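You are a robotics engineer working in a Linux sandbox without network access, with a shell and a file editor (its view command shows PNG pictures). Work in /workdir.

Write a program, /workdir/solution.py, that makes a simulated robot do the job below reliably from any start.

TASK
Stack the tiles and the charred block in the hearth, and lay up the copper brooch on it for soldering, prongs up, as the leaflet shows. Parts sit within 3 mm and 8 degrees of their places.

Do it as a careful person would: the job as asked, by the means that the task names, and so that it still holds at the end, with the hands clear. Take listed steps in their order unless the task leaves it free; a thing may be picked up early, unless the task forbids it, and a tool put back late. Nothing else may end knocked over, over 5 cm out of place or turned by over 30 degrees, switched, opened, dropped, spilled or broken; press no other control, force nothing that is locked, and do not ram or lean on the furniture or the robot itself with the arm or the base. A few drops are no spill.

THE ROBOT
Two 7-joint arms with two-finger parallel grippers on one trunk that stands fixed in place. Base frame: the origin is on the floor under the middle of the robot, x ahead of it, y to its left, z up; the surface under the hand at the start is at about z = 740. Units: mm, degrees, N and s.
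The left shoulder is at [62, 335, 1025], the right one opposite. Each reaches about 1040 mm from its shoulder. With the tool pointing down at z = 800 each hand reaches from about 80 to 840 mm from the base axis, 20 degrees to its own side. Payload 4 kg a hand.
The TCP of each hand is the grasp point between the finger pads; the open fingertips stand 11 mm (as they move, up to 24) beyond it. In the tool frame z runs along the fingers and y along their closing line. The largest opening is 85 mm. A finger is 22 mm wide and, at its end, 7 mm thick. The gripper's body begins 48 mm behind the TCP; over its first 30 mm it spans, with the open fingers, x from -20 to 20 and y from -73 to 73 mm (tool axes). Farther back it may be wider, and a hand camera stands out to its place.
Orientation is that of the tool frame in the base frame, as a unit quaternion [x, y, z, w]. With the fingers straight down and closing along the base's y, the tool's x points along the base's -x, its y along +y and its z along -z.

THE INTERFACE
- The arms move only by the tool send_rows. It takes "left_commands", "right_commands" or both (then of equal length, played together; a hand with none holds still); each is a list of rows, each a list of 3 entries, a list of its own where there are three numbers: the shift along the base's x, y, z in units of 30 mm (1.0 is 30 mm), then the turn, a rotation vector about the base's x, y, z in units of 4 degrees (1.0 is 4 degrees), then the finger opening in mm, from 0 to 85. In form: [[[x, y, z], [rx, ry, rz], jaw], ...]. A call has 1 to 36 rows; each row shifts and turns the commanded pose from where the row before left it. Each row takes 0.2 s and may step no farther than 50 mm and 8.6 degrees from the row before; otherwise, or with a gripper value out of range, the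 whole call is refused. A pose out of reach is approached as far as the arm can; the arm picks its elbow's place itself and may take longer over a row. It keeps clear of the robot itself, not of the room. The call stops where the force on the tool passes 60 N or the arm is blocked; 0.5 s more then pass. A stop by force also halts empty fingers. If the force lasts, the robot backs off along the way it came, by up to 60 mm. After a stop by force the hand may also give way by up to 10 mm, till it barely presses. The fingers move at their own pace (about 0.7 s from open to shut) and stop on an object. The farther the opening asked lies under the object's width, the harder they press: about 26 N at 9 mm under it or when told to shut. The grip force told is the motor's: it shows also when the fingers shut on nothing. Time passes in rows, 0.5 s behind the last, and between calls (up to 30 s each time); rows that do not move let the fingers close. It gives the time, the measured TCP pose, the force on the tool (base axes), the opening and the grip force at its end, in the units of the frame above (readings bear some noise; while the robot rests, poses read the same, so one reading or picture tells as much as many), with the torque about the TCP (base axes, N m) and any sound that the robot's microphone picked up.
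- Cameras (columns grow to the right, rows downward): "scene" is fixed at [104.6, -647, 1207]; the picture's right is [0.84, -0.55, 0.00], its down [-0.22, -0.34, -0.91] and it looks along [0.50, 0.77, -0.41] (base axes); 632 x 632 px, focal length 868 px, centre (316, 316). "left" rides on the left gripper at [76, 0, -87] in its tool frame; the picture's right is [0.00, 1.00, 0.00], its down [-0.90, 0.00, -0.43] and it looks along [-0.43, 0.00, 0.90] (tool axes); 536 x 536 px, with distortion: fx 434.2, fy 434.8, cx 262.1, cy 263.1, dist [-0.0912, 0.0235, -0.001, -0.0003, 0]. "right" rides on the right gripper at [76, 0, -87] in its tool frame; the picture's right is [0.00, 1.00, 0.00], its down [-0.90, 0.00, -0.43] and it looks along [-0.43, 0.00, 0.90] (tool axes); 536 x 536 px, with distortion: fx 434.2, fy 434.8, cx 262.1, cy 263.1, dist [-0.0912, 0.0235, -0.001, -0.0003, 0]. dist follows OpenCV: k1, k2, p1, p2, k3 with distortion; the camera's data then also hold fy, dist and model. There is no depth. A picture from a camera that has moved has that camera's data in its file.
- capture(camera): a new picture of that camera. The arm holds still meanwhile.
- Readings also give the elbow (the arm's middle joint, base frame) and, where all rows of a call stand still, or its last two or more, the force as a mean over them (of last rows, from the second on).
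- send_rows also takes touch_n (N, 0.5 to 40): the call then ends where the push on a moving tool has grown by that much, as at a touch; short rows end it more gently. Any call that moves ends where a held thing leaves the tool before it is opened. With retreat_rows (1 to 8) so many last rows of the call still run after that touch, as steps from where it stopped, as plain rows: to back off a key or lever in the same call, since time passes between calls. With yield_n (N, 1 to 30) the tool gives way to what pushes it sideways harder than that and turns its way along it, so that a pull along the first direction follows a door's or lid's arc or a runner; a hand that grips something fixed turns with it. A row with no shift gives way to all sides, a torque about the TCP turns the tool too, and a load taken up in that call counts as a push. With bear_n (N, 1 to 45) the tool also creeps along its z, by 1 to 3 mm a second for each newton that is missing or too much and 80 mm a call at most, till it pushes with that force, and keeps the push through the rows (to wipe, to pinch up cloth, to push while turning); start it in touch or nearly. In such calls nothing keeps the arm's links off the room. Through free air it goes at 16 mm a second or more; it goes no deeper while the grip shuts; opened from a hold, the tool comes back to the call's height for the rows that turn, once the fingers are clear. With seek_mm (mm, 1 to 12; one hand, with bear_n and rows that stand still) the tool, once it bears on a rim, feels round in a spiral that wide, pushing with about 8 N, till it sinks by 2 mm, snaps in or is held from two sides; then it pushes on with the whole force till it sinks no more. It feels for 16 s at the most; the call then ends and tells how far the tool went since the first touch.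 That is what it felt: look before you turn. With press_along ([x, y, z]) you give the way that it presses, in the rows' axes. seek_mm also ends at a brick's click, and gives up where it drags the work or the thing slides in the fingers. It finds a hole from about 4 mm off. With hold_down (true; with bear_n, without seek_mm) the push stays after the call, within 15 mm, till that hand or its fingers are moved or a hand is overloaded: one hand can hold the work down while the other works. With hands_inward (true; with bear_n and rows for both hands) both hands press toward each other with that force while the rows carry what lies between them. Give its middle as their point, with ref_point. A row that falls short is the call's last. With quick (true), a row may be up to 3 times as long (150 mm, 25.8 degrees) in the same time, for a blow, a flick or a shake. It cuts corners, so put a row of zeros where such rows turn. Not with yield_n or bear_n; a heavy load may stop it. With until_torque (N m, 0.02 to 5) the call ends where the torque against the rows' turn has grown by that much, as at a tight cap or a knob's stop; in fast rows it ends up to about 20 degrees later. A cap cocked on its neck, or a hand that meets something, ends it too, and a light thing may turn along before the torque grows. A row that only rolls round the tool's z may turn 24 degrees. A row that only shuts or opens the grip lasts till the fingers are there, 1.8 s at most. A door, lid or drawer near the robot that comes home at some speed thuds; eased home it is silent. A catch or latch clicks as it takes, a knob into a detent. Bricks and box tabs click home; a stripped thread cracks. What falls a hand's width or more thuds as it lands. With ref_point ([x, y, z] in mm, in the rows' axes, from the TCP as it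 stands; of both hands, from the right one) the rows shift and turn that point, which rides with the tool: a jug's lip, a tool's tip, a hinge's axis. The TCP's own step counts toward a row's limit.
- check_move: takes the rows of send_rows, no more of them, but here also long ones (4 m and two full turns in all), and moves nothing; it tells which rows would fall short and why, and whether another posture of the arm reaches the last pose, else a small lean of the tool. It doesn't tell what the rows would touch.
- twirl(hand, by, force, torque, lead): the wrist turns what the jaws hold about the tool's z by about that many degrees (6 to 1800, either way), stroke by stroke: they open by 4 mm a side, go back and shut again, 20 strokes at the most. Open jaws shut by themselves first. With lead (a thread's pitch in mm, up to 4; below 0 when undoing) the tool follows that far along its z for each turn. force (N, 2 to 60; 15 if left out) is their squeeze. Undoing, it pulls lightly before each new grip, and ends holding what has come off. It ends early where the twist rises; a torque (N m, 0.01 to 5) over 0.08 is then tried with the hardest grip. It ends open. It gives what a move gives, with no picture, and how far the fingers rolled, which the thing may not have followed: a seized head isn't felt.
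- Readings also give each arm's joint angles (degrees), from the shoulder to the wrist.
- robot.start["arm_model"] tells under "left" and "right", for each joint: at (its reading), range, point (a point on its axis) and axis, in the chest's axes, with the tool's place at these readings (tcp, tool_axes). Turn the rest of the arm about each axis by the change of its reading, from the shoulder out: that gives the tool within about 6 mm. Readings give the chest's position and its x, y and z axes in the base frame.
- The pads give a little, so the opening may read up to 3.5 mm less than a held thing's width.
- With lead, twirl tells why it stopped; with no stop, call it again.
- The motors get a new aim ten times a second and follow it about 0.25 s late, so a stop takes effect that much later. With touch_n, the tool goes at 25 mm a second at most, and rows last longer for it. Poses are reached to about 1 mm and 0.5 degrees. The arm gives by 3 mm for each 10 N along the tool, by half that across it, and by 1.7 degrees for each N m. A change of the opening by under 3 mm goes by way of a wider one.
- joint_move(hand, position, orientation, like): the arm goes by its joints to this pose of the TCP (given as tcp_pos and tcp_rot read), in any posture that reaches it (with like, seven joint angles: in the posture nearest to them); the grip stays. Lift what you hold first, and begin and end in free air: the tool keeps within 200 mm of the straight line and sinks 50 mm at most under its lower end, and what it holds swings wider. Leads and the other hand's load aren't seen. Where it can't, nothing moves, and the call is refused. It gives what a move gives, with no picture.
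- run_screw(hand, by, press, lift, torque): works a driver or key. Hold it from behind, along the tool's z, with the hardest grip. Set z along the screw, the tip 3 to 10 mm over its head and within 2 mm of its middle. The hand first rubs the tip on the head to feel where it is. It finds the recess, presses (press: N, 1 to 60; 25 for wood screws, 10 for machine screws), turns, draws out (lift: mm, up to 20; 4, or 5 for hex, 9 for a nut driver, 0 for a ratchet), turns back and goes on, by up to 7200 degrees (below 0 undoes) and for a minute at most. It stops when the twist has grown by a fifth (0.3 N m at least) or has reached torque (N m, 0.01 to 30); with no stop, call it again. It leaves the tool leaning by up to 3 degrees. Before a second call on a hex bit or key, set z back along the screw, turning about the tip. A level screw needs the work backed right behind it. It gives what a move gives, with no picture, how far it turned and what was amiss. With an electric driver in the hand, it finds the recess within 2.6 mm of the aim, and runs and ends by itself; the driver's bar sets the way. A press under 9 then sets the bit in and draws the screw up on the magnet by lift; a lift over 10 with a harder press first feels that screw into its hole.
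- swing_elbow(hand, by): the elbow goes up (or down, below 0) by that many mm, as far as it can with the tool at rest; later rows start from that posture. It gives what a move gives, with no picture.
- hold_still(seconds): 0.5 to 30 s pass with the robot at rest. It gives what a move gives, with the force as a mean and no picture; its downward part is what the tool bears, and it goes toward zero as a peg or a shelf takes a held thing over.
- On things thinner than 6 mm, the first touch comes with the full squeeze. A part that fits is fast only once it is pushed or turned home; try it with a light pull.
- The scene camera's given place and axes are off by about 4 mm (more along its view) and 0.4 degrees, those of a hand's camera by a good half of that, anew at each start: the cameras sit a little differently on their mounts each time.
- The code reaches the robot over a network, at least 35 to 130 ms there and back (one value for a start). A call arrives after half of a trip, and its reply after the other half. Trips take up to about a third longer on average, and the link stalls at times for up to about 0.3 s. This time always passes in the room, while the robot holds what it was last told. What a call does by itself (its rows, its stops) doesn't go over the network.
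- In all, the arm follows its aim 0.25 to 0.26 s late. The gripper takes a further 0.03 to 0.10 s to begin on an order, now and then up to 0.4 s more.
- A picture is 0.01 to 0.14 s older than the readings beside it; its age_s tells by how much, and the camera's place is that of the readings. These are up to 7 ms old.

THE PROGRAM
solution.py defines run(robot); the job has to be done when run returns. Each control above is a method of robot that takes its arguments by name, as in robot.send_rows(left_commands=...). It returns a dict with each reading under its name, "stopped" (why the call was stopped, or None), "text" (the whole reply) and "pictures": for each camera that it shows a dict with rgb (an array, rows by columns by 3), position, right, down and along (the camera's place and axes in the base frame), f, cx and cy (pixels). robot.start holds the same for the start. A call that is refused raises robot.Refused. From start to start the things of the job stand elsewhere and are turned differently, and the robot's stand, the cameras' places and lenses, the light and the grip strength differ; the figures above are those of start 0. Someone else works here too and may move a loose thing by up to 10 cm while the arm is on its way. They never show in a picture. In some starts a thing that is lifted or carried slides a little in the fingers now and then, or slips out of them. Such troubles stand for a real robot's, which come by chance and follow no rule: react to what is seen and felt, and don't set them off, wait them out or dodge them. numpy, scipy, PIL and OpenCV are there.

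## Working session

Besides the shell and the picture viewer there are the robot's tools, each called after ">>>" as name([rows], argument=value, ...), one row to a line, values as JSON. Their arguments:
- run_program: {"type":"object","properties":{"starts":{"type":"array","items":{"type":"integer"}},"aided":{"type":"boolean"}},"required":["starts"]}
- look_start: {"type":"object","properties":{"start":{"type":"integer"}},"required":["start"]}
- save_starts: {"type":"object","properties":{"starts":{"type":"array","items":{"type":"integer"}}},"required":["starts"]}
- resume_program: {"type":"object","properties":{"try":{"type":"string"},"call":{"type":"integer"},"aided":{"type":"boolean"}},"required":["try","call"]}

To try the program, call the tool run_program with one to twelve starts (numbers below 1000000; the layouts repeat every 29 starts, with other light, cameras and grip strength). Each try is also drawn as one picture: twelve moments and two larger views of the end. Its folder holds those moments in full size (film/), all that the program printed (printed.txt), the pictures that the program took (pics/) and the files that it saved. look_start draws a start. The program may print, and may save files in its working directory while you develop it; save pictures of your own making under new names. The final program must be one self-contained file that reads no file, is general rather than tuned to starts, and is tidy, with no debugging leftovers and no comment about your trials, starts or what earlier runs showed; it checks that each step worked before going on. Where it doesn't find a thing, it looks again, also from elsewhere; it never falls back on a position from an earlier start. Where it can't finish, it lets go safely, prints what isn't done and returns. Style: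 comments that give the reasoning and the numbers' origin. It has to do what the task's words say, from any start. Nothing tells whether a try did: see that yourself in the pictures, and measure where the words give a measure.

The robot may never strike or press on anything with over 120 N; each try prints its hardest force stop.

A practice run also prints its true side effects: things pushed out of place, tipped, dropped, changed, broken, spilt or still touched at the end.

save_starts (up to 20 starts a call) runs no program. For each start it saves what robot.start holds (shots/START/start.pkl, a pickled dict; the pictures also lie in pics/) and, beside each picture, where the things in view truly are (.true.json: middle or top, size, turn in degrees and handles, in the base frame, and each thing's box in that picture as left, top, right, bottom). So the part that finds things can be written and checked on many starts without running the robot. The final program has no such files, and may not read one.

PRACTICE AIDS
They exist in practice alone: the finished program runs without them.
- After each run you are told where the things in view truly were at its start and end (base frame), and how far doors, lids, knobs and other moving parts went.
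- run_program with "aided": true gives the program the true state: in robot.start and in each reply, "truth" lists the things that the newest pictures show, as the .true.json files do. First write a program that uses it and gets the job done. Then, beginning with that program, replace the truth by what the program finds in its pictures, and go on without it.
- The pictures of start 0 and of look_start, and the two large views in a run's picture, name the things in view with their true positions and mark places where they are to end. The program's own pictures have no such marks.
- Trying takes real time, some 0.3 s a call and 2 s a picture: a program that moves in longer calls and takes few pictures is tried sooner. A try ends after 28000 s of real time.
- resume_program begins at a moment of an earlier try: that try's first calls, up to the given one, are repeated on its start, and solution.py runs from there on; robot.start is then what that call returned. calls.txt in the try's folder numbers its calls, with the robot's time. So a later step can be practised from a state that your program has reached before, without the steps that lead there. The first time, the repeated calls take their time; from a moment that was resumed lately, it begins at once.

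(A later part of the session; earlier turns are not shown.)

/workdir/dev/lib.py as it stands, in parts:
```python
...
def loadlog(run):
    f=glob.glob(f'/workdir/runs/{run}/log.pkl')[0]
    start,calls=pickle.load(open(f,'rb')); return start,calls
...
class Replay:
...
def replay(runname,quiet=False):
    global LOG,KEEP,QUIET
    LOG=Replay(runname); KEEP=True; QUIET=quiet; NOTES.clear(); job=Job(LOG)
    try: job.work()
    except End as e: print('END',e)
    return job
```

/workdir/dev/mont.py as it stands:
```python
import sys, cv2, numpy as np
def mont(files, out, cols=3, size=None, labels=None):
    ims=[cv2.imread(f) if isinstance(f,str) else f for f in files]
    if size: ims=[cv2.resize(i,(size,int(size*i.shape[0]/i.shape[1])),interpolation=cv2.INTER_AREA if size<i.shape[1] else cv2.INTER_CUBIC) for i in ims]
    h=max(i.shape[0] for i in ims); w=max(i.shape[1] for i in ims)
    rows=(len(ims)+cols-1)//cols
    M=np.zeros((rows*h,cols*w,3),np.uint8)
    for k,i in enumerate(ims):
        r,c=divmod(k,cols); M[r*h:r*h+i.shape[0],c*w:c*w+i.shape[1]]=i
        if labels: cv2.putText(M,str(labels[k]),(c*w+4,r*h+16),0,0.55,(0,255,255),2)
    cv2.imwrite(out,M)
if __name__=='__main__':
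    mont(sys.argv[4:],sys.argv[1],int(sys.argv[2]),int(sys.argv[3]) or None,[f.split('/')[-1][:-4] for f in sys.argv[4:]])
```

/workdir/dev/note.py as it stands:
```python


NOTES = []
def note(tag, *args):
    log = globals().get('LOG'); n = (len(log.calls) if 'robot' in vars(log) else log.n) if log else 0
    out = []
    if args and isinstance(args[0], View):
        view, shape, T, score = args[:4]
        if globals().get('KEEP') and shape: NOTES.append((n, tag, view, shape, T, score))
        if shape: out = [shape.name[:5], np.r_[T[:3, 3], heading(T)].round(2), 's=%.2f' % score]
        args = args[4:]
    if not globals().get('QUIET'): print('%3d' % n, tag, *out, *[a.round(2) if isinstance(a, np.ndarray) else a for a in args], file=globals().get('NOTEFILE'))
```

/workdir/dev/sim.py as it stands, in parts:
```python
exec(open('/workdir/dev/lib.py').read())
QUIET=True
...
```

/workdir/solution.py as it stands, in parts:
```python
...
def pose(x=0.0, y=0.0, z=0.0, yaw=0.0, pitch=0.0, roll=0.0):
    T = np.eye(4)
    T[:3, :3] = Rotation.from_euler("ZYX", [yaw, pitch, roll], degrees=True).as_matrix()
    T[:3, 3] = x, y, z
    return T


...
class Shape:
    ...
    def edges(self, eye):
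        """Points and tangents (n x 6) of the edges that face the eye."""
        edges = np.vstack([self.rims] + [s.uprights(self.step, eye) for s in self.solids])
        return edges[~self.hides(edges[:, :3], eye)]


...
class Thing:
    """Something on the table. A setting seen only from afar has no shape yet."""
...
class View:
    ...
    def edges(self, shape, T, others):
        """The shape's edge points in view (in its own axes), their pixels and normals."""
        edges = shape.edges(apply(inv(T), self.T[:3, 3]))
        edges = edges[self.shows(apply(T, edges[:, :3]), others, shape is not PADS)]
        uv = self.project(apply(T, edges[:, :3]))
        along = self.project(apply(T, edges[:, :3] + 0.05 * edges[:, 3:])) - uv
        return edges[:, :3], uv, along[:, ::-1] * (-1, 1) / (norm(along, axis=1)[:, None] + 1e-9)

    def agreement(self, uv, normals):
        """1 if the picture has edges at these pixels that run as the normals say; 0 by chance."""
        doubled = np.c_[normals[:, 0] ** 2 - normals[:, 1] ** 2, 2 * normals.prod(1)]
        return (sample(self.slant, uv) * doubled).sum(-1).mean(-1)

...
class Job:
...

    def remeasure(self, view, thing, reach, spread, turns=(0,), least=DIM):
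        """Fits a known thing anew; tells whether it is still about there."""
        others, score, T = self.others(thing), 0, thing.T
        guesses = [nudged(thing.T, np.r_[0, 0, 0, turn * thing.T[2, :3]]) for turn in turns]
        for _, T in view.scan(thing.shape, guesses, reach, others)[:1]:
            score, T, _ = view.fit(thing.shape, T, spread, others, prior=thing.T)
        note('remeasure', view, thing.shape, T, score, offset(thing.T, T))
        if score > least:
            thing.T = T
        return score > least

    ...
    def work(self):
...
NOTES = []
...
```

```bash
cd /workdir; sed -n '/ 95 PICK block/,/ 108 lowered/p' runs/010_start9/notes.txt | cut -c1-150;  sed -n '/159 PICK block/,/176 PICK/p' runs/010_start9/notes.txt | cut -c1-150; grep calibrated runs/010_start9/notes.txt | tail -1; cp runs/010_start9/solution.py /tmp/sol010.py; cat > /tmp/t.py <<'E'
exec(open('/workdir/dev/lib.py').read())
job=replay('010_start9',True)
ims=[]
for n,tag,v,sh,T,s in NOTES:
    if n in (107,168) and tag=='remeasure' : 
        g=[x for x in NOTES if x[0]==n and x[1]=='grip'][0]
        im=cv2.resize(v.rgb.astype(np.uint8)[:,:,::-1],None,fx=1.6,fy=1.6,interpolation=cv2.INTER_CUBIC); im=(255*(im/255.)**.6).astype(np.uint8)
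        for (a,b,o,c) in ((sh,T,[Thing(g[3],g[4])],(255,255,0)),(g[3],g[4],[],(0,255,255))):
            for p in v.edges(a,b,o)[1]: cv2.circle(im,(int((p[0]+.5)*1.6*16-8),int((p[1]+.5)*1.6*16-8)),12,c,-1,cv2.LINE_AA,4)
        ims.append(im)
cv2.imwrite('view/c.png',np.hstack(ims))
E
timeout 400 python /tmp/t.py | tail -3
```

```text
 95 PICK block left [682.96 314.79] 180 lean 0 0
 97 remeasure block [682.87 314.98 740.62 -98.85] s=1.01 [-0.17 -0.12  0.54  0.01 -0.09 -0.05]
 98 at depth [-0.95 -0.74  0.73  0.05  0.01  0.12] False
 99 closed 58.2 20.6 [0.4, 0.4, 1.4]
100 remeasure block [682.53 317.65 740.99 -98.85] s=0.89 [-2.58 -0.06  0.38  0.01  0.05 -0.01]
100 SEAT block left
102 grip block [609.09  19.83 791.34 -89.96] s=0.82 [ 0.01  0.01 -0.    0.03  0.02 -0.01] 58.2
102 remeasure heart [610.63  20.43 740.56  89.96] s=1.02 [ 0.34 -0.02 -0.2  -0.05  0.12 -0.18]
102 miss [ 0.72 -1.58 31.77 -0.18  0.08  0.08]
104 grip block [610.9   20.66 769.76 -89.95] s=0.85 [-0.09  0.02  0.04  0.09  0.   -0.  ] 58.2
104 remeasure heart [610.98  20.68 740.39  89.91] s=0.91 [ 0.25 -0.35 -0.17  0.    0.01 -0.05]
104 miss [ 0.1  -0.11 10.37 -0.11  0.11  0.13]
105 lowered [ 0.26  0.67  8.75  0.02 -0.18  0.08] [-0.6, 0.7, -0.3] stopped in row 6
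107 grip block [610.96  20.24 771.57 -89.96] s=0.85 [-0.01  0.01 -0.01  0.07 -0.05  0.  ] 58.2
107 remeasure heart [610.84  20.31 740.44  89.93] s=0.96 [-0.37  0.14  0.04 -0.04  0.05  0.02]
107 miss [ 0.18  0.12 12.13 -0.05  0.09  0.11]
108 lowered [ 0.22  0.32  8.52 -0.11 -0.02  0.15] [-1.0, -0.5, -0.9] stopped in row 9
110 grip block [610.89  19.68 771.88 -89.96] s=0.83 [ 0.33  0.01 -0.01  0.02 -0.04 -0.  ] 58.2
110 remeasure heart [610.88  19.87 740.5   89.95] s=1.01 [-0.44 -0.04  0.06  0.02  0.04  0.02]
110 miss [ 0.32 -0.   12.38 -0.    0.08  0.09]
111 lowered [-0.53  0.4   8.48 -0.    0.05  0.06] [0.6, 0.2, -0.6] stopped in row 8
113 grip block [610.58  19.76 771.35 -89.96] s=0.84 [ 0.15  0.   -0.02  0.03 -0.06  0.  ] 58.2
113 remeasure heart [610.87  20.33 740.41  89.88] s=1.00 [ 0.46  0.01 -0.08 -0.03 -0.   -0.07]
113 miss [ 0.71 -0.28 11.93 -0.    0.02  0.16]
114 lowered [-0.14  0.92  8.21  0.16 -0.31 -0.07] [-0.5, 0.1, -0.7] stopped in row 1
116 grip block [611.29  20.75 771.03 -90.25] s=0.81 [ 0.05  0.01  0.02  0.04  0.03 -0.01] 58.2
116 remeasure heart [610.69  20.72 740.33  89.96] s=1.00 [ 0.39  0.18 -0.08 -0.03 -0.05  0.08]
116 miss [ 0.07  0.62 11.69  0.23 -0.12 -0.21]
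117 lowered [ 0.04  0.69  8.49  0.14 -0.07 -0.13] [0.0, 0.2, -1.1] stopped in row 7
119 grip block [611.59  20.06 771.84 -90.25] s=0.84 [ 0.37  0.02 -0.01  0.09  0.09  0.  ] 58.2
119 remeasure heart [611.1   19.97 740.41  89.98] s=0.95 [-0.76 -0.41  0.08  0.06  0.07  0.03]
119 miss [ 0.05  0.48 12.43  0.37  0.03 -0.24]
120 lowered [ 0.11  0.21  8.33  0.22  0.02 -0.14] [0.1, 0.1, -1.2] stopped in row 9
122 grip block [610.11  19.85 771.73 -89.88] s=0.84 [ 0.09  0.02  0.    0.1  -0.1  -0.  ] 58.2
122 remeasure heart [610.76  19.77 740.59  89.99] s=0.93 [-0.2   0.34  0.17  0.01  0.06  0.  ]
122 miss [ 0.1  -0.66 12.14  0.18  0.09  0.13]
123 lowered [-0.06 -0.29  8.54  0.11  0.05  0.08] [0.1, -0.1, -1.0] stopped in row 8
125 grip block [610.57  19.88 772.23 -89.89] s=0.84 [-0.05  0.02 -0.01  0.09 -0.15  0.01] 58.2
125 remeasure heart [610.62  20.14 740.63  89.82] s=1.01 [ 0.37  0.14  0.04 -0.02  0.1  -0.17]
125 miss [ 0.5  -0.05 12.6   0.28  0.03  0.3 ]
126 lowered [-0.36  0.43  7.99  0.   -0.15 -0.23] [-0.3, 0.4, -1.9] stopped in row 1
127 TROUBLE the block did not go into its seat
127 SET DOWN [430.   140.   740.31]
129 grip block [430.43 140.09 779.75 -90.19] s=0.79 [ 0.07  0.03 -0.05  0.12 -0.13  0.01] 58.2
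131 lowered [1.   0.61 1.49 0.06 0.47 0.09] [0.5, -0.7, -0.9] stopped in row 1
134 identify block [430.46 137.3  740.81 -90.25] s=1.04 [('blo', 1.04)] 
157 wall 586.0
157 survey [('block', 432, 138), ('back ', 702, -172), ('?', 621, -140), ('?', 703, -297), ('?', 498, -41), ('?', 591, -207), ('?', 435, 16), ('?', 70
159 identify block [430.54 136.54 740.53  89.8 ] s=1.11 [('blo', 1.11)] 
159 PICK block left [430.54 136.54] 0 lean 0 0
161 remeasure block [430.3  136.47 740.74  89.77] s=1.10 [-0.07  0.24  0.2  -0.    0.03 -0.03]
162 at depth [-0.97 -0.13  1.39 -0.16  0.1  -0.18] False
163 closed 58.0 20.4 [-0.2, -0.3, -0.3]
164 remeasure block [430.64 136.59 740.88  89.67] s=1.02 [ 0.13 -0.1   0.14 -0.07 -0.    0.33]
164 SEAT block left
166 grip block [611.13  19.45 791.85  90.18] s=0.93 [-0.   -0.02 -0.02 -0.17  0.01  0.01] 58.0
166 remeasure heart [610.74  20.15 740.12  90.08] s=0.92 [ 0.02 -0.11 -0.51  0.04 -0.07  0.26]
166 miss [-1.03 -0.35 32.73 -0.73 -0.03  0.1 ]
168 grip block [610.83  20.52 768.93  90.19] s=0.86 [-0.01 -0.04  0.02 -0.16 -0.   -0.01] 58.0
168 remeasure heart [610.72  20.25 740.18  90.1 ] s=0.92 [ 0.1   0.01  0.06  0.03 -0.09  0.02]
168 miss [ 0.13 -0.07  9.75 -0.16  0.16  0.09]
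169 lowered [-0.14  0.41  1.15 -0.18  0.02  0.05] [0.0, 0.3, 0.1] stopped in row 1
172 remeasure block [610.62  20.63 759.88  90.19] s=1.00 [ 0.29  0.13  0.7   0.02 -0.19  0.09]
176 identify back  [ 704.02 -170.78  740.04   10.91] s=0.97 [('bac', 0.97)] 
176 holes [1.14, 0.15]
176 PICK back plate right [ 704.02 -170.78] 180 lean 0 0
183 remeasure back  [ 704.31 -170.9   740.13  -79.14] s=0.99 [ 0.17  0.26  0.09 -0.01 -0.05 -0.05]
184 at depth [-0.12  0.47  0.7   0.14  0.06  0.04] False
185 closed 21.1 20.6 [0.0, -1.4, 0.2]
186 remeasure back  [ 704.92 -170.87  740.05  -79.28] s=1.00 [ 0.09 -0.04 -0.08  0.13 -0.14 -0.06]
186 SEAT back plate right
188 grip back  [611.57  19.34 814.98 -89.74] s=0.93 [ 0.04  0.01 -0.02  0.14 -0.15  0.02] 21.1
188 remeasure block [609.98  20.89 759.9   90.17] s=0.90 [ 0.26  0.64  0.03  0.01 -0.12 -0.02]
188 miss [ 1.52  1.49 32.08  0.12 -0.43  0.08]
190 grip back  [610.54  20.52 792.97 -89.72] s=0.95 [-0.01 -0.    0.04 -0.02 -0.03 -0.01] 21.1
190 remeasure block [610.12  20.9  759.82  90.17] s=1.00 [ 0.01 -0.14 -0.08 -0.01 -0.   -0.01]
190 miss [ 0.35  0.37 10.15  0.1  -0.42  0.11]
191 lowered [-0.34 -0.4   0.26  0.38  0.07 -0.42] [0.4, 0.2, 0.3] stopped in row 2
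194 remeasure back  [609.68  20.93 783.07 -90.25] s=0.94 [-0.05 -0.47  0.25  0.07 -0.36 -0.42]
196 identify tube  [706.31   5.36 740.3    0.  ] s=0.91 [('tub', 0.91), ('sma', 0.47), ('lar', 0.19), ('tub', 0.52), ('sma', 0.55), ('lar', 0.37)] 
196 PICK tube setting right [706.31   5.36] 330 lean 5 0
199 remeasure tube  [706.75   5.39 740.31 -30.  ] s=0.88 [ 0.36  0.24  0.    0.01 -0.01 -0.  ]
200 at depth [-0.31 -0.02  0.94  0.03  0.21 -0.33] False
201 closed 13.0 20.4 [0.3, -0.5, 1.2]
202 remeasure tube  [707.11   5.09 740.31 -29.68] s=0.70 [ 0.46  0.41  0.   -0.04  0.01  0.  ]
202 SEAT tube setting right
204 grip tube  [637.73  32.26 813.67 -67.6 ] s=0.70 [-0.08 -0.4  -0.23  0.1  -0.56 -0.  ] 13.0
204 remeasure back  [609.72  20.89 783.13 -90.25] s=0.93 [ 0.04  0.05  0.05 -0.01 -0.07 -0.  ]
204 miss [ 0.26 -0.87 28.64  0.29 -0.6   0.15]
206 grip tube  [638.25  33.61 789.72 -68.04] s=0.74 [-0.04  0.01 -0.22 -0.    0.64  0.  ] 13.0
206 remeasure back  [609.66  20.95 783.11 -90.24] s=0.94 [-0.06 -0.06 -0.01  0.04 -0.    0.01]
206 miss [-0.84  0.24  4.69 -0.05  0.48 -0.3 ]
208 grip tube  [639.18  32.79 793.67 -68.05] s=0.75 [ 0.1  -0.03  0.03 -0.05 -0.36  0.  ] 13.0
208 remeasure back  [609.81  20.97 783.15 -90.24] s=0.93 [-0.02  0.15  0.04  0.01 -0.02  0.  ]
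208 miss [ 0.26  0.63  8.59 -0.1   0.13 -0.31]
210 grip tube  [639.15  32.8  791.81 -67.58] s=0.73 [ 0.03 -0.07 -0.05 -0.14  0.02  0.  ] 13.0
210 remeasure back  [609.9   20.99 783.   -90.25] s=0.94 [-0.02  0.09 -0.15  0.01  0.02 -0.01]
210 miss [ 0.2   0.52  6.87  0.07 -0.27  0.17]
211 lowered [-0.59 -1.15 -0.74 -0.22  0.22  0.25] [0.2, -0.5, 0.1] stopped in row 1
214 remeasure tube  [637.36  33.15 784.87 -67.75] s=0.74 [-0.85 -0.98 -0.06  0.06  0.01  0.  ]
216 identify small [497.18 -40.9  740.29  -5.96] s=0.73 [('tub', 0.4), ('sma', 0.73), ('lar', 0.21), ('tub', 0.53), ('sma', 0.6), ('lar', 0.22)] 
218 identify large [ 618.71 -138.99  740.27   23.53] s=1.04 [('tub', 0.4), ('sma', 0.55), ('lar', 1.03)] 
220 identify small [434.05  15.79 740.3   50.26] s=1.02 [('tub', 0.68), ('sma', 1.02), ('lar', 0.37)] 
222 identify tube  [ 507.41 -144.55  740.31    0.  ] s=0.97 [('tub', 0.97), ('sma', 0.63), ('lar', 0.32)] 
222 identify tube  [ 460.21 -177.56  740.3     0.  ] s=1.01 [('tub', 1.01), ('sma', 0.67), ('lar', 0.38)] 
222 PICK tube setting right [ 507.41 -144.55] 300 lean 0 0
225 remeasure tube  [ 507.36 -145.1   740.31  -60.  ] s=0.93 [ 0.46 -0.32  0.   -0.    0.01  0.  ]
226 at depth [ 0.1   0.65  0.14 -0.21 -0.05  0.04] False
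227 closed 12.6 18.9 [-0.4, 0.4, 0.5]
228 remeasure tube  [ 507.57 -144.89  740.37  -60.02] s=0.74 [-0.08 -0.27  0.05 -0.11 -0.07 -0.  ]
228 SEAT tube setting right
230 grip tube  [579.92   9.63 811.23 -67.68] s=0.62 [ 0.01 -0.02  0.07 -0.31 -0.11  0.  ] 12.6
230 remeasure back  [608.8   20.77 783.31 -89.41] s=0.92 [ 0.22 -1.1   0.3   0.09 -0.    0.84]
230 miss [-0.87  0.03 25.9  -0.41  0.1  -0.77]
232 grip tube  [581.44   7.97 793.56 -67.17] s=0.69 [ 0.06 -0.05  0.01 -0.11 -0.27 -0.  ] 12.6
232 remeasure back  [608.73  21.08 783.17 -89.4 ] s=0.91 [-0.31 -0.07 -0.13  0.02  0.05  0.01]
232 miss [ 1.42  0.75  8.37 -0.2  -0.61 -0.27]
234 grip tube  [580.36   9.64 791.1  -67.17] s=0.69 [-0.13  0.05 -0.09 -0.2   0.7  -0.  ] 12.6
234 remeasure back  [608.61  21.28 783.28 -89.43] s=0.90 [-0.2  -0.11  0.11  0.01  0.03 -0.03]
234 miss [-0.31  0.45  5.83 -0.25  0.79 -0.24]
235 lowered [-0.19  0.78  2.73 -0.31 -0.32 -0.15] [0.0, -0.4, -0.3] stopped in row 8
237 grip tube  [580.73   9.38 792.33 -67.16] s=0.65 [ 0.1  -0.1   0.09 -0.07 -0.39  0.  ] 12.6
237 remeasure back  [609.15  21.37 783.33 -89.9 ] s=0.91 [-0.08  0.54  0.05 -0.    0.01 -0.47]
237 miss [ 0.19  0.15  7.01 -0.4  -0.31  0.23]
238 lowered [-0.16 -0.37 -0.09  0.08  0.16  0.14] [-0.5, 0.1, 0.3] stopped in row 1
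241 remeasure tube  [580.54   9.6  785.3  -67.4 ] s=0.73 [-0.12  0.06 -0.02 -0.    0.03  0.  ]
241 PICK tube setting right [ 460.21 -177.56] 285 lean 0 0
244 remeasure tube  [ 460.27 -177.85  740.3   -75.  ] s=0.97 [ 0.3  -0.02 -0.   -0.    0.    0.  ]
245 at depth [-0.82 -0.74  0.68  0.09  0.31 -0.31] False
246 closed 12.7 17.9 [-0.4, 0.0, 0.1]
247 remeasure tube  [ 459.33 -178.22  740.33  -74.74] s=0.79 [ 0.11 -0.13  0.03 -0.04 -0.01 -0.  ]
247 SEAT tube setting right
250 grip tube  [ 620.31   -7.04  812.48 -157.63] s=0.65 [ 0.07  0.1   0.   -0.04 -0.7   0.  ] 12.7
250 remeasure back  [609.91  20.92 783.14 -89.96] s=0.91 [ 0.45  0.76 -0.19 -0.09  0.   -0.06]
250 miss [ 1.14 -1.04 27.18  0.42 -0.73 -0.16]
252 grip tube  [ 622.35   -6.69  792.03 -157.51] s=0.71 [ 0.02 -0.03 -0.09 -0.05  0.27  0.  ] 12.7
252 remeasure back  [609.86  21.03 783.17 -89.94] s=0.87 [-0.11 -0.05  0.03 -0.06  0.11  0.03]
252 miss [-0.88 -0.58  6.77  0.22 -0.03 -0.07]
254 grip tube  [ 621.85   -7.33  794.69 -157.51] s=0.68 [ 0.1  -0.   -0.06 -0.05 -0.26  0.  ] 12.7
254 remeasure back  [609.88  21.19 783.24 -89.93] s=0.89 [-0.16  0.02  0.07 -0.05  0.08  0.  ]
254 miss [-0.09 -0.05  9.41  0.25 -0.21 -0.08]
255 lowered [ 0.18  0.16 -0.48 -0.12  0.28 -0.05] [0.4, 0.0, 0.4] stopped in row 2
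258 remeasure tube  [ 622.42   -8.02  785.2  -157.43] s=0.76 [-0.37  0.79 -0.08 -0.    0.03  0.  ]
260 identify small [ 589.35 -207.37  740.29   62.64] s=0.80 [('tub', 0.52), ('sma', 0.8), ('lar', 0.22), ('tub', 0.62), ('sma', 0.66), ('lar', 0.32)] 
262 identify tube  [ 573.24 -279.3   740.3     0.  ] s=0.95 [('tub', 0.95), ('sma', 0.63), ('lar', 0.25)] 
262 PICK tube setting right [ 573.24 -279.3 ] 165 lean 0 0
265 remeasure tube  [ 573.04 -279.22  740.3   165.  ] s=0.94 [ 0.21 -0.02 -0.01  0.    0.    0.  ]
266 at depth [-0.63  0.09  0.24 -0.12  0.31 -0.12] False
267 closed 12.7 20.0 [0.7, -0.1, -0.8]
268 remeasure tube  [ 573.04 -279.47  740.31  165.01] s=0.93 [-0.06 -0.03  0.02  0.01  0.05 -0.  ]
268 SEAT tube setting right
270 grip tube  [ 596.63   51.87  811.61 -157.51] s=0.72 [ 0.07  0.04 -0.15  0.07 -0.18  0.  ] 12.7
270 remeasure back  [609.88  21.13 783.28 -89.49] s=0.90 [ 0.06 -0.    0.04 -0.07 -0.05  0.45]
270 miss [ 0.26 -2.42 26.39  0.15  0.1  -0.52]
272 grip tube  [ 598.84   48.47  792.67 -157.1 ] s=0.77 [ 0.13 -0.02 -0.12 -0.04 -0.15  0.  ] 12.7
272 remeasure back  [610.    21.22 783.27 -89.5 ] s=0.91 [-0.08  0.13 -0.01  0.   -0.05 -0.02]
272 miss [-0.34  1.58  7.47  0.06 -0.02 -0.09]
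274 grip tube  [ 597.96   48.73  792.32 -157.08] s=0.75 [ 0.11 -0.02 -0.13 -0.04 -0.04  0.  ] 12.7
274 remeasure back  [610.01  20.96 783.15 -89.49] s=0.91 [ 0.26  0.01 -0.12  0.01 -0.02  0.01]
274 miss [ 0.26  0.75  7.26 -0.01 -0.04 -0.09]
276 grip tube  [ 596.84   49.39  792.46 -157.09] s=0.78 [ 0.08  0.01 -0.1   0.02 -0.04  0.  ] 12.7
276 remeasure back  [609.78  21.05 783.29 -89.5 ] s=0.90 [-0.09 -0.23  0.15 -0.03 -0.03 -0.01]
276 miss [ 0.88 -0.12  7.26 -0.   -0.07 -0.09]
278 grip tube  [ 597.58   50.28  792.24 -157.12] s=0.76 [ 0.08  0.   -0.1   0.04 -0.08  0.  ] 12.7
278 remeasure back  [609.87  21.28 783.2  -89.52] s=0.89 [-0.23  0.1  -0.09  0.02 -0.   -0.02]
278 miss [ 0.03 -0.47  7.15  0.03 -0.16 -0.09]
279 lowered [-0.16  0.86  2.34  0.02 -0.1  -0.06] [-0.7, 0.0, 0.4] stopped in row 1
281 grip tube  [ 598.35   49.24  791.15 -157.09] s=0.77 [-0.01 -0.01 -0.17  0.01  0.5   0.  ] 12.7
281 remeasure back  [610.04  21.15 783.23 -89.69] s=0.88 [ 0.13  0.16  0.02 -0.   -0.02 -0.17]
281 miss [-0.08  0.6   6.04  0.04  0.37  0.1 ]
283 grip tube  [ 597.36   49.96  793.33 -157.09] s=0.76 [ 0.08  0.01 -0.02  0.03 -0.32  0.  ] 12.7
283 remeasure back  [609.99  21.19 783.08 -89.68] s=0.89 [-0.04 -0.05 -0.15 -0.    0.01  0.01]
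283 miss [ 0.53 -0.37  8.35  0.06  0.06  0.09]
285 grip tube  [ 598.47   49.24  791.49 -157.09] s=0.76 [ 0.03  0.   -0.08  0.03  0.13  0.  ] 12.7
285 remeasure back  [610.08  21.17 783.13 -89.66] s=0.88 [ 0.03  0.09  0.05 -0.01 -0.01  0.02]
285 miss [-0.16  0.66  6.46  0.08  0.16  0.08]
287 grip tube  [ 597.19   49.74  792.62 -157.09] s=0.80 [ 0.04  0.04  0.02  0.1  -0.18  0.  ] 12.7
287 remeasure back  [609.96  21.1  783.2  -89.66] s=0.89 [ 0.07 -0.12  0.07 -0.01  0.01 -0.  ]
287 miss [ 0.7  -0.32  7.51 -0.23 -0.33  0.07]
289 grip tube  [ 597.87   49.83  791.08 -157.08] s=0.80 [ 0.02 -0.02 -0.11 -0.01  0.15  0.  ] 12.7
289 remeasure back  [610.04  21.21 783.13 -89.67] s=0.90 [-0.11  0.08 -0.07  0.01 -0.01 -0.  ]
289 miss [ 0.14 -0.08  6.05  0.2   0.14  0.08]
290 lowered [-1.1  -0.24 -1.04  0.12  0.08  0.05] [0.0, -0.1, 0.5] stopped in row 1
293 remeasure tube  [ 599.47   50.56  784.92 -157.17] s=0.81 [-1.64 -0.15 -0.1   0.01 -0.01  0.  ]
293 PICK small prong setting right [497.18 -40.9 ] 180 lean 0 0
296 remeasure small [497.28 -40.62 740.24 173.75] s=1.00 [-0.07 -0.29 -0.05 -0.    0.   -0.29]
297 at depth [ 0.4   0.93 -2.34 -0.08 -0.04  0.05] False
298 closed 11.8 20.6 [0.3, 0.3, 0.9]
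299 remeasure small [497.06 -41.44 740.18 173.5 ] s=0.88 [ 0.13 -0.08 -0.07 -0.02  0.08 -0.16]
299 SEAT small prong setting right
301 grip small [621.52  47.21 812.02 158.96] s=0.68 [ 0.16  0.07 -0.21 -0.26 -0.04  1.13] 11.8
301 remeasure back  [610.39  21.39 783.05 -91.52] s=0.90 [-0.18  0.35 -0.08 -0.03 -0.   -1.85]
301 miss [ 0.37  3.05 27.12 -0.35  0.21  2.98]
303 grip small [622.66  50.29 791.79 156.62] s=0.68 [ 0.06  0.02 -0.06  0.04 -0.2   0.21] 11.8
303 remeasure back  [610.4   21.21 783.19 -91.59] s=0.86 [ 0.18  0.02  0.14 -0.03  0.03 -0.07]
303 miss [ 0.69 -0.51  6.77  0.18 -0.06  0.71]
305 grip small [622.74  50.51 793.33 155.59] s=0.66 [-0.02 -0.01 -0.13 -0.22  0.39 -0.55] 11.8
305 remeasure back  [610.34  21.31 783.25 -91.58] s=0.88 [-0.1  -0.06  0.06 -0.01  0.02  0.01]
305 miss [ 0.61 -0.67  8.25 -0.1   0.36 -0.33]
307 grip small [623.07  49.16 790.57 154.96] s=0.76 [ 0.01 -0.24  0.02  0.23  0.04 -0.62] 11.8
307 remeasure back  [610.5   21.2  783.03 -91.59] s=0.88 [ 0.11  0.16 -0.21  0.01  0.02 -0.01]
307 miss [-0.05  0.37  5.68  0.2   0.38 -0.95]
308 lowered [ 0.13 -1.16  2.98  0.08 -0.13 -0.1 ] [-1.4, -0.1, 0.1] stopped in row 9
310 grip small [622.74  49.68 791.14 154.94] s=0.65 [ 0.12  0.04  0.13  0.08 -0.75 -0.53] 11.8
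310 remeasure back  [610.51  21.21 783.05 -91.57] s=0.87 [-0.01  0.01  0.01 -0.    0.02  0.02]
310 miss [ 0.47  0.06  6.23  0.18 -0.83 -0.98]
311 lowered [ 0.09 -0.68  2.63 -0.23  0.01  0.24] [0.4, -0.4, -0.4] stopped in row 1
313 grip small [623.5   50.25 791.36 155.75] s=0.72 [ 0.02  0.04 -0.07  0.13 -0.19 -0.06] 11.8
313 remeasure back  [610.5   21.42 783.09 -91.6 ] s=0.88 [-0.21 -0.02  0.04 -0.02 -0.01 -0.03]
313 miss [-0.08 -0.59  6.42 -0.14 -0.41 -0.15]
314 lowered [ 0.08 -0.21 -0.78 -0.08 -0.25 -0.09] [-0.5, -0.2, -0.2] stopped in row 1
317 remeasure small [623.37  49.48 784.92 154.02] s=0.66 [-0.29  0.14 -0.02  0.01  0.06 -1.88]
317 PICK small prong setting right [434.05  15.79] 90 lean 0 0
320 remeasure small [434.38  15.72 740.26 141.07] s=1.04 [-0.3  -0.16 -0.05 -0.   -0.    0.8 ]
321 at depth [ 0.91 -0.55 -0.96 -0.   -0.3   0.54] False
322 closed 11.8 20.9 [0.1, 0.4, 0.3]
323 remeasure small [434.33  15.89 740.17 140.87] s=0.88 [ 0.15  0.12 -0.08  0.02  0.1   0.33]
323 SEAT small prong setting right
325 grip small [598.54  -6.8  812.71 155.68] s=0.76 [ 0.15  0.06 -0.01  0.3  -1.29 -0.39] 11.8
325 remeasure back  [610.44  20.78 783.22 -91.58] s=0.82 [ 0.64 -0.04  0.13 -0.01  0.08  0.02]
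325 miss [-0.31 -0.86 27.39  0.5  -1.15 -0.23]
327 grip small [597.43  -7.43 792.26 155.89] s=0.75 [ 0.08 -0.17 -0.1   0.14 -0.01  0.25] 11.8
327 remeasure back  [610.52  21.31 783.31 -91.6 ] s=0.83 [-0.53  0.06  0.09  0.08  0.07 -0.02]
327 miss [ 0.22  0.6   6.9   0.73 -0.66 -0.01]
329 grip small [597.5   -8.1  793.14 156.27] s=0.73 [ 0.06  0.13 -0.13 -0.21 -0.04  0.05] 11.8
329 remeasure back  [610.43  21.02 783.32 -91.62] s=0.83 [ 0.29 -0.07  0.01  0.04  0.04 -0.02]
329 miss [-0.08  0.87  7.8  -0.17 -0.35  0.39]
331 grip small [597.77  -8.03 791.85 155.51] s=0.71 [ 0.06 -0.11 -0.13  0.53  0.11 -0.27] 11.8
331 remeasure back  [610.6   21.02 783.17 -91.6 ] s=0.83 [ 0.    0.17 -0.14  0.04 -0.    0.02]
331 miss [-0.14  0.75  6.66  0.47  0.24 -0.39]
333 grip small [598.18  -7.16 792.98 156.19] s=0.74 [ 0.05  0.19  0.03 -0.22 -0.62  0.15] 11.8
333 remeasure back  [610.5   21.19 783.18 -91.61] s=0.83 [-0.17 -0.11  0.01  0.03  0.03 -0.02]
333 miss [-0.33 -0.1   7.81  0.27 -0.4   0.3 ]
334 lowered [-0.63 -0.28 -0.59 -0.33 -0.11  0.19] [0.4, -0.2, -0.5] stopped in row 1
337 remeasure small [598.82  -7.38 785.16 153.45] s=0.67 [-1.02 -0.15 -0.01 -0.02  0.02 -2.43]
337 PICK small prong setting right [ 589.35 -207.37] 90 lean 0 0
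340 remeasure small [ 590.07 -207.15  740.25  152.84] s=1.02 [-0.54 -0.52 -0.04 -0.01  0.    0.2 ]
341 at depth [ 0.77 -0.67 -0.61  0.01 -0.02  0.21] False
342 closed 11.9 19.3 [0.2, 1.0, -0.1]
343 remeasure small [ 590.   -206.05  740.13  152.56] s=0.96 [ 0.57  0.02 -0.13 -0.01  0.02 -0.05]
343 SEAT small prong setting right
346 grip small [ 581.97   36.06  811.74 -115.22] s=0.78 [ 0.11 -0.04  0.01  0.21 -0.59 -0.95] 11.9
346 remeasure back  [610.53  21.86 783.25 -90.47] s=0.87 [-0.67  0.01  0.07 -0.02 -0.1   1.14]
346 miss [-1.89 -0.84 26.5   0.56 -0.63 -2.24]
348 grip small [ 581.45   33.03  792.06 -113.34] s=0.78 [ 0.07 -0.02 -0.14 -0.02  0.15 -0.09] 11.9
348 remeasure back  [610.48  21.62 783.22 -90.39] s=0.85 [ 0.24 -0.05 -0.03  0.02 -0.04  0.08]
348 miss [ 0.8  -0.17  6.86  0.07  0.26 -0.46]
350 grip small [ 581.31   33.19  792.76 -113.17] s=0.80 [ 0.01 -0.05 -0.13 -0.1   0.29  0.18] 11.9
350 remeasure back  [610.63  21.68 783.28 -90.37] s=0.84 [-0.06  0.15  0.06 -0.02 -0.05  0.02]
350 miss [ 0.82 -0.48  7.5  -0.03  0.57 -0.3 ]
352 grip small [ 581.54   33.66  792.2  -112.51] s=0.75 [ 0.14 -0.01  0.02 -0.02 -0.52  0.16] 11.9
352 remeasure back  [610.31  21.58 783.32 -90.44] s=0.84 [ 0.1  -0.32  0.04  0.03 -0.04 -0.07]
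352 miss [ 0.11 -0.19  6.93 -0.15 -0.39  0.43]
353 lowered [ 0.39 -0.18 -1.08 -0.13 -0.07 -0.16] [0.7, 0.3, -0.3] stopped in row 1
356 remeasure small [ 582.44   33.76  785.24 -113.26] s=0.81 [-0.35  0.59 -0.03 -0.03  0.07 -0.33]
358 identify small [ 701.47 -297.11  740.28   23.6 ] s=1.03 [('tub', 0.64), ('sma', 1.03), ('lar', 0.35)] 
358 PICK small prong setting right [ 701.47 -297.11] 180 lean 0 0
361 remeasure small [ 701.7  -296.92  740.24 -156.  ] s=0.99 [-0.29 -0.08 -0.04 -0.01 -0.    0.4 ]
362 at depth [-0.06  0.2  -0.55 -0.1   0.25  0.19] False
363 closed 12.0 18.2 [1.0, 0.7, 2.3]
364 remeasure small [ 701.29 -297.48  740.19 -156.58] s=0.94 [ 0.6   0.1  -0.05  0.04  0.1  -0.45]
364 SEAT small prong setting right
366 grip small [ 637.62   11.42  812.36 -112.93] s=0.79 [ 0.16 -0.04 -0.09  0.22 -0.72  0.01] 12.0
366 remeasure back  [610.63  21.47 783.32 -90.32] s=0.82 [ 0.11  0.32 -0.   -0.03 -0.02  0.12]
366 miss [-1.09 -2.19 27.01  0.28 -0.67 -0.11]
368 grip small [ 639.44    9.11  791.18 -113.11] s=0.79 [ 0.01  0.05 -0.25  0.23  0.96 -0.16] 12.0
368 remeasure back  [610.89  21.37 783.28 -90.3 ] s=0.78 [ 0.09  0.27 -0.03 -0.01  0.04  0.02]
368 miss [ 0.26  0.07  5.88  0.52  0.2  -0.31]
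369 lowered [ 1.3   0.24 -1.03 -0.2   0.18 -0.18] [0.0, 0.0, 0.4] stopped in row 1
372 remeasure small [ 639.26    9.07  785.3  -112.09] s=0.88 [ 0.35 -0.08 -0.01  0.07  0.07  0.71]
372 PICK large prong setting right [ 618.71 -138.99] 180 lean 0 0
374 remeasure large [ 618.89 -139.13  740.24 -155.1 ] s=0.98 [-0.11  0.21 -0.03 -0.   -0.    1.36]
375 at depth [-0.26  0.25  1.6  -0.12  0.09  0.12] False
376 closed 18.2 18.8 [0.4, -0.1, -0.6]
377 remeasure large [ 618.84 -139.17  740.05 -154.28] s=0.97 [ 0.07 -0.03 -0.19 -0.05  0.12  0.56]
377 SEAT large prong setting right
379 grip large [611.1   22.07 817.24 -91.06] s=0.89 [ 0.25  0.07 -0.15  0.49 -0.54 -0.31] 18.2
379 remeasure back  [610.47  21.45 783.3  -90.48] s=0.78 [-0.07 -0.42  0.02  0.03 -0.04 -0.18]
379 miss [-0.49  0.62 31.94  0.57 -0.75 -0.57]
381 grip large [610.47  20.74 796.06 -90.32] s=0.87 [ 0.11  0.04 -0.08  0.13 -0.08  0.29] 18.2
381 remeasure back  [610.47  21.44 783.37 -90.46] s=0.77 [ 0.01 -0.    0.07  0.02 -0.04  0.02]
381 miss [ 0.76  0.01 10.69  0.23 -0.57  0.15]
383 grip large [610.5   20.94 798.07 -90.26] s=0.89 [ 0.13  0.02 -0.17  0.04 -0.05  0.05] 18.2
383 remeasure back  [610.66  21.41 783.3  -90.5 ] s=0.77 [ 0.03  0.19 -0.07  0.02 -0.   -0.03]
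383 miss [ 0.54 -0.14 12.76  0.11  0.09  0.23]
384 lowered [-0.64  0.1  -0.93  0.06 -0.11  0.06] [0.1, -1.0, 0.0] stopped in row 2
387 remeasure large [610.76  21.86 785.14 -91.03] s=0.84 [-0.45  0.1  -0.16 -0.02  0.13 -0.53]
159 PICK block left [430.54 136.54] 0 lean 0 0
161 remeasure block [430.3  136.47 740.74  89.77] s=1.10 [-0.07  0.24  0.2  -0.    0.03 -0.03]
162 at depth [-0.97 -0.13  1.39 -0.16  0.1  -0.18] False
163 closed 58.0 20.4 [-0.2, -0.3, -0.3]
164 remeasure block [430.64 136.59 740.88  89.67] s=1.02 [ 0.13 -0.1   0.14 -0.07 -0.    0.33]
164 SEAT block left
166 grip block [611.13  19.45 791.85  90.18] s=0.93 [-0.   -0.02 -0.02 -0.17  0.01  0.01] 58.0
166 remeasure heart [610.74  20.15 740.12  90.08] s=0.92 [ 0.02 -0.11 -0.51  0.04 -0.07  0.26]
166 miss [-1.03 -0.35 32.73 -0.73 -0.03  0.1 ]
168 grip block [610.83  20.52 768.93  90.19] s=0.86 [-0.01 -0.04  0.02 -0.16 -0.   -0.01] 58.0
168 remeasure heart [610.72  20.25 740.18  90.1 ] s=0.92 [ 0.1   0.01  0.06  0.03 -0.09  0.02]
168 miss [ 0.13 -0.07  9.75 -0.16  0.16  0.09]
169 lowered [-0.14  0.41  1.15 -0.18  0.02  0.05] [0.0, 0.3, 0.1] stopped in row 1
172 remeasure block [610.62  20.63 759.88  90.19] s=1.00 [ 0.29  0.13  0.7   0.02 -0.19  0.09]
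176 identify back  [ 704.02 -170.78  740.04   10.91] s=0.97 [('bac', 0.97)] 
176 holes [1.14, 0.15]
176 PICK back plate right [ 704.02 -170.78] 180 lean 0 0
 56 calibrated [ -2.04  -3.38   2.03   0.     0.13  -0.05   0.88   0.98   4.94  -0.06  -0.15  -0.3  610.41  19.78 740.32  90.03] rms 0.63
Looking again, since the block did not go into its seat.
Not done: nothing
```

View /workdir/view/c.png

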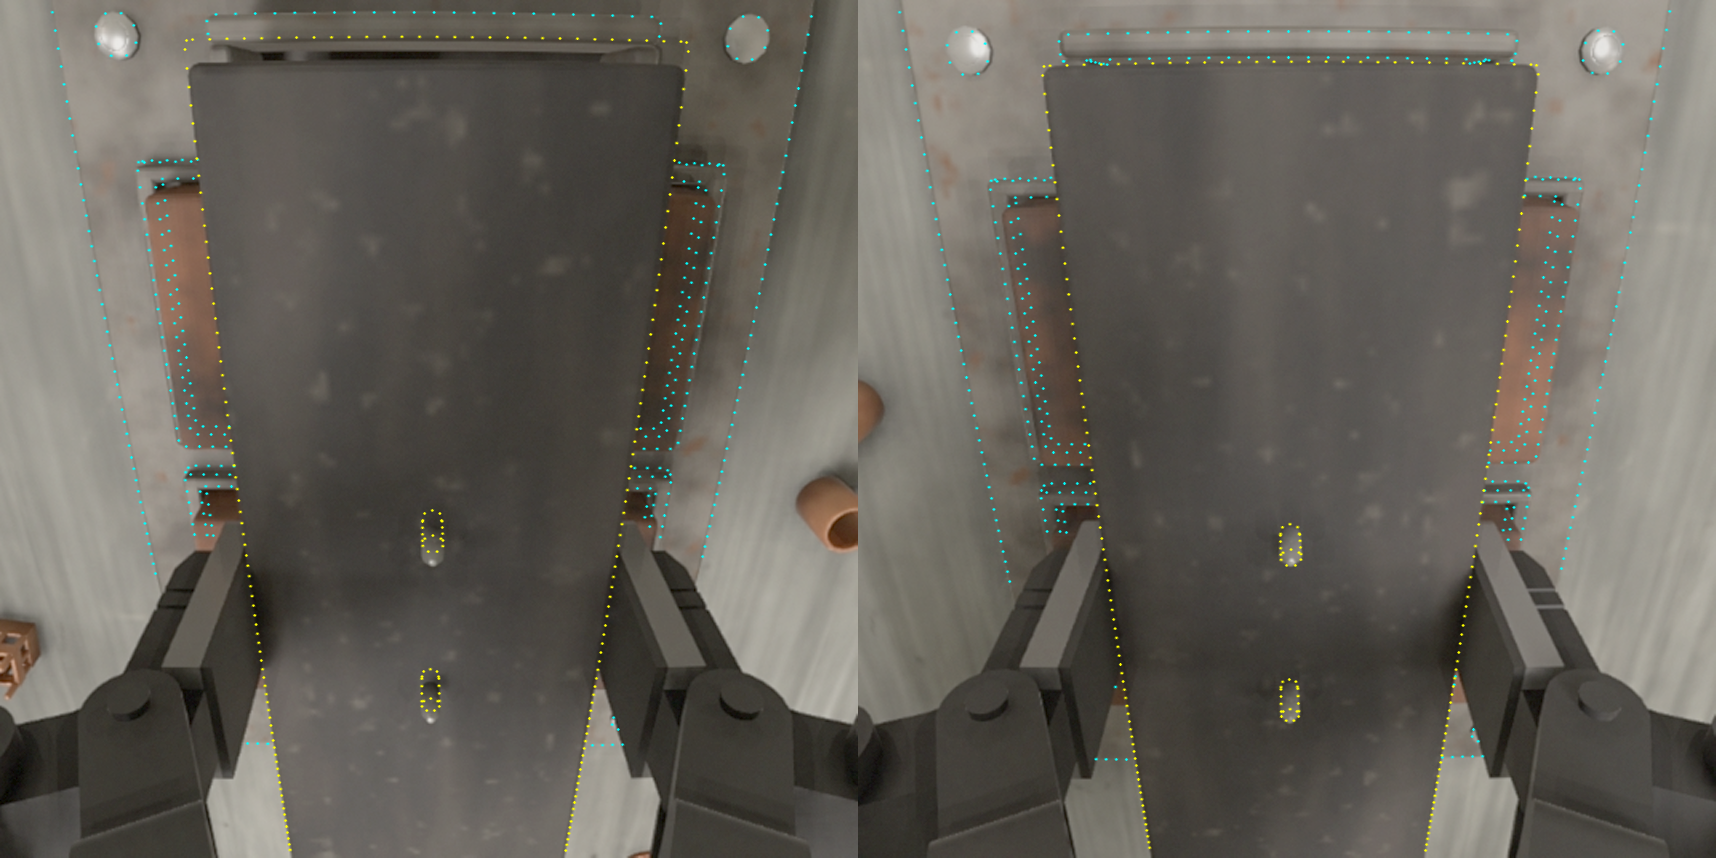

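```bash
cd /workdir; cat > dev/keep.py <<'E'
# keep.py run : replays a run with its own solution.py, pickles nothing; returns notes
def oldreplay(runname,upto=10**9):
    src=open(f'/workdir/runs/{runname}/solution.py').read().split('# ======================= development only')[0]
    g={'KEEP':True,'QUIET':True}; exec(src,g); r=Replay(runname); r.calls=r.calls[:upto]; g['LOG']=r
    job=g['Job'](r)
    try: job.work()
    except End as e: pass
    return g['NOTES'],job,g
E
cat dev/keep.py >> dev/lib.py; cat > /tmp/t.py <<'E'
exec(open('/workdir/dev/lib.py').read())
N,job,g=oldreplay('010_start9',101)
n,tag,v,sh,T,s=N[-1]; T0=[x for x in N if x[0]==97][0][4]
for dx in np.arange(-2,5.1,.5):
    U=T@pose(dx); p,uv,nn=v.edges(sh,U,[]); end=p[:,0]<-79; pin=abs(p[:,1])<3
    end=abs(p[:,0])>79; pin&=~end
    print(dx,len(p),end.sum(),pin.sum(),[round(float(v.agreement(uv[k][None],nn[k])[0]),2) for k in (slice(None),end,pin,~end&~pin)])
im=v.rgb.astype(np.uint8)[:,:,::-1]; im=(255*(im/255.)**.6).astype(np.uint8)
for p in v.edges(sh,T,[])[1]: cv2.circle(im,(int(p[0]*16),int(p[1]*16)),8,(0,255,255),-1,cv2.LINE_AA,4)
cv2.imwrite('view/c.png',im)
E
timeout 400 python /tmp/t.py | tail -16
```

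```text
-2.0 219 29 40 [0.57, -0.1, 0.21, 0.8]
-1.5 221 31 40 [0.57, -0.1, 0.23, 0.8]
-1.0 219 31 40 [0.64, 0.48, 0.22, 0.79]
-0.5 219 31 40 [0.58, -0.06, 0.27, 0.79]
0.0 219 31 40 [0.71, 0.79, 0.28, 0.81]
0.5 219 31 40 [0.58, -0.13, 0.27, 0.81]
1.0 217 31 40 [0.56, -0.16, 0.21, 0.8]
1.5 217 31 40 [0.57, -0.11, 0.26, 0.8]
2.0 217 31 40 [0.65, 0.2, 0.37, 0.82]
2.5 217 31 40 [0.7, 0.44, 0.46, 0.82]
3.0 215 31 40 [0.64, 0.19, 0.34, 0.81]
3.5 217 33 40 [0.62, 0.25, 0.21, 0.81]
4.0 217 33 40 [0.57, -0.01, 0.15, 0.82]
4.5 219 35 40 [0.55, -0.05, 0.14, 0.82]
5.0 219 37 40 [0.54, -0.08, 0.17, 0.81]
```

View /workdir/view/c.png

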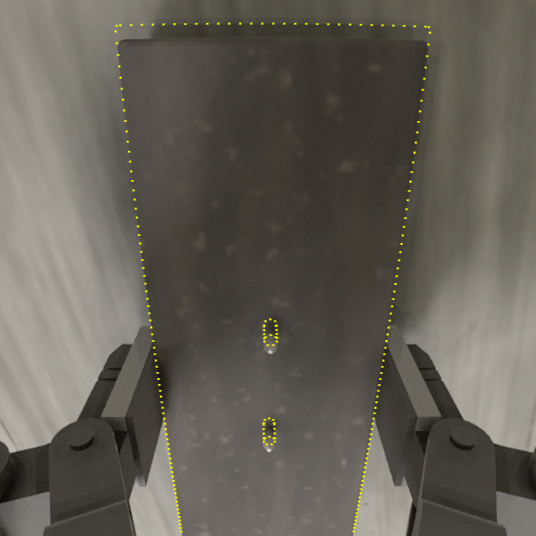

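```bash
cd /workdir; cat > /tmp/t.py <<'E'
exec(open('/workdir/dev/lib.py').read())
for run in sorted(glob.glob('runs/00[89]_*')+glob.glob('runs/01*_*')):
    if not os.path.exists(run+'/log.pkl'): continue
    st,calls=loadlog(os.path.basename(run))
    for n,(name,kw,d) in enumerate(calls):
        if 'left the tool' in (d.get('stopped') or ''):
            arm='left' if 'left_commands' in kw else 'right'
            k=n
            while calls[k][0]!='capture': k-=1
            p0=np.array(calls[k-1][2][arm+'_tcp_pos']); t0=calls[k][2].get('t') or calls[k-1][2]['t']
            rows=sum((calls[j][1].get(arm+'_commands',[]) for j in range(k+1,n+1)),[])
            print(run[5:],n,'from',p0.round(),'stop',np.round(d[arm+'_tcp_pos']),'dt %.1f'%(d['t']-t0),'rows',len(rows),'calls',n-k,d['stopped'][:18], [l for l in d['text'].split('\n') if 'ound' in l][:1])
E
timeout 400 python /tmp/t.py | cut -c1-220; grep -h -B1 "TROUBLE.*moved in" runs/010*/notes.txt | grep grip
```

```text
008_start0 57 from [532. 265. 770.] stop [580. 180. 807.] dt 2.3 rows 15 calls 1 stopped in row 9 ( []
008_start0 406 from [ 506. -153.  772.] stop [595. -28. 818.] dt 3.4 rows 18 calls 1 stopped in row 14  []
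010_start18 81 from [598. 559. 769.] stop [603. 443. 806.] dt 2.3 rows 8 calls 1 stopped in row 8 ( []
010_start18 132 from [662. 378. 767.] stop [648. 320. 803.] dt 2.3 rows 8 calls 1 stopped in row 8 ( []
010_start18 389 from [ 740. -201.  773.] stop [678. -55. 807.] dt 3.2 rows 16 calls 2 stopped in row 2 ( []
010_start19 63 from [836. 233. 766.] stop [834. 232. 815.] dt 2.3 rows 8 calls 1 stopped in row 8 ( []
010_start22 61 from [577. 303. 769.] stop [592. 228. 807.] dt 2.1 rows 9 calls 1 stopped in row 7 ( []
010_start28 230 from [ 769. -317.  771.] stop [ 723. -178.  807.] dt 3.4 rows 16 calls 2 stopped in row 2 ( []
010_start5 102 from [724. 345. 766.] stop [702. 236. 802.] dt 3.2 rows 16 calls 2 stopped in row 1 ( []
119 grip tile [608.72   3.31 749.22   0.13] s=0.72 [-0.54  0.02 -2.37 -0.04  1.98  0.05] 50.2
348 grip small [ 583.42  -16.45  790.27 -112.61] s=0.85 [-0.81  0.03 -1.22  0.04  5.7  -0.12] 12.1
134 grip back  [659.22 118.79 812.99 -89.75] s=0.92 [ 0.19  0.   -2.94  0.21 -2.49  0.08] 21.2
```

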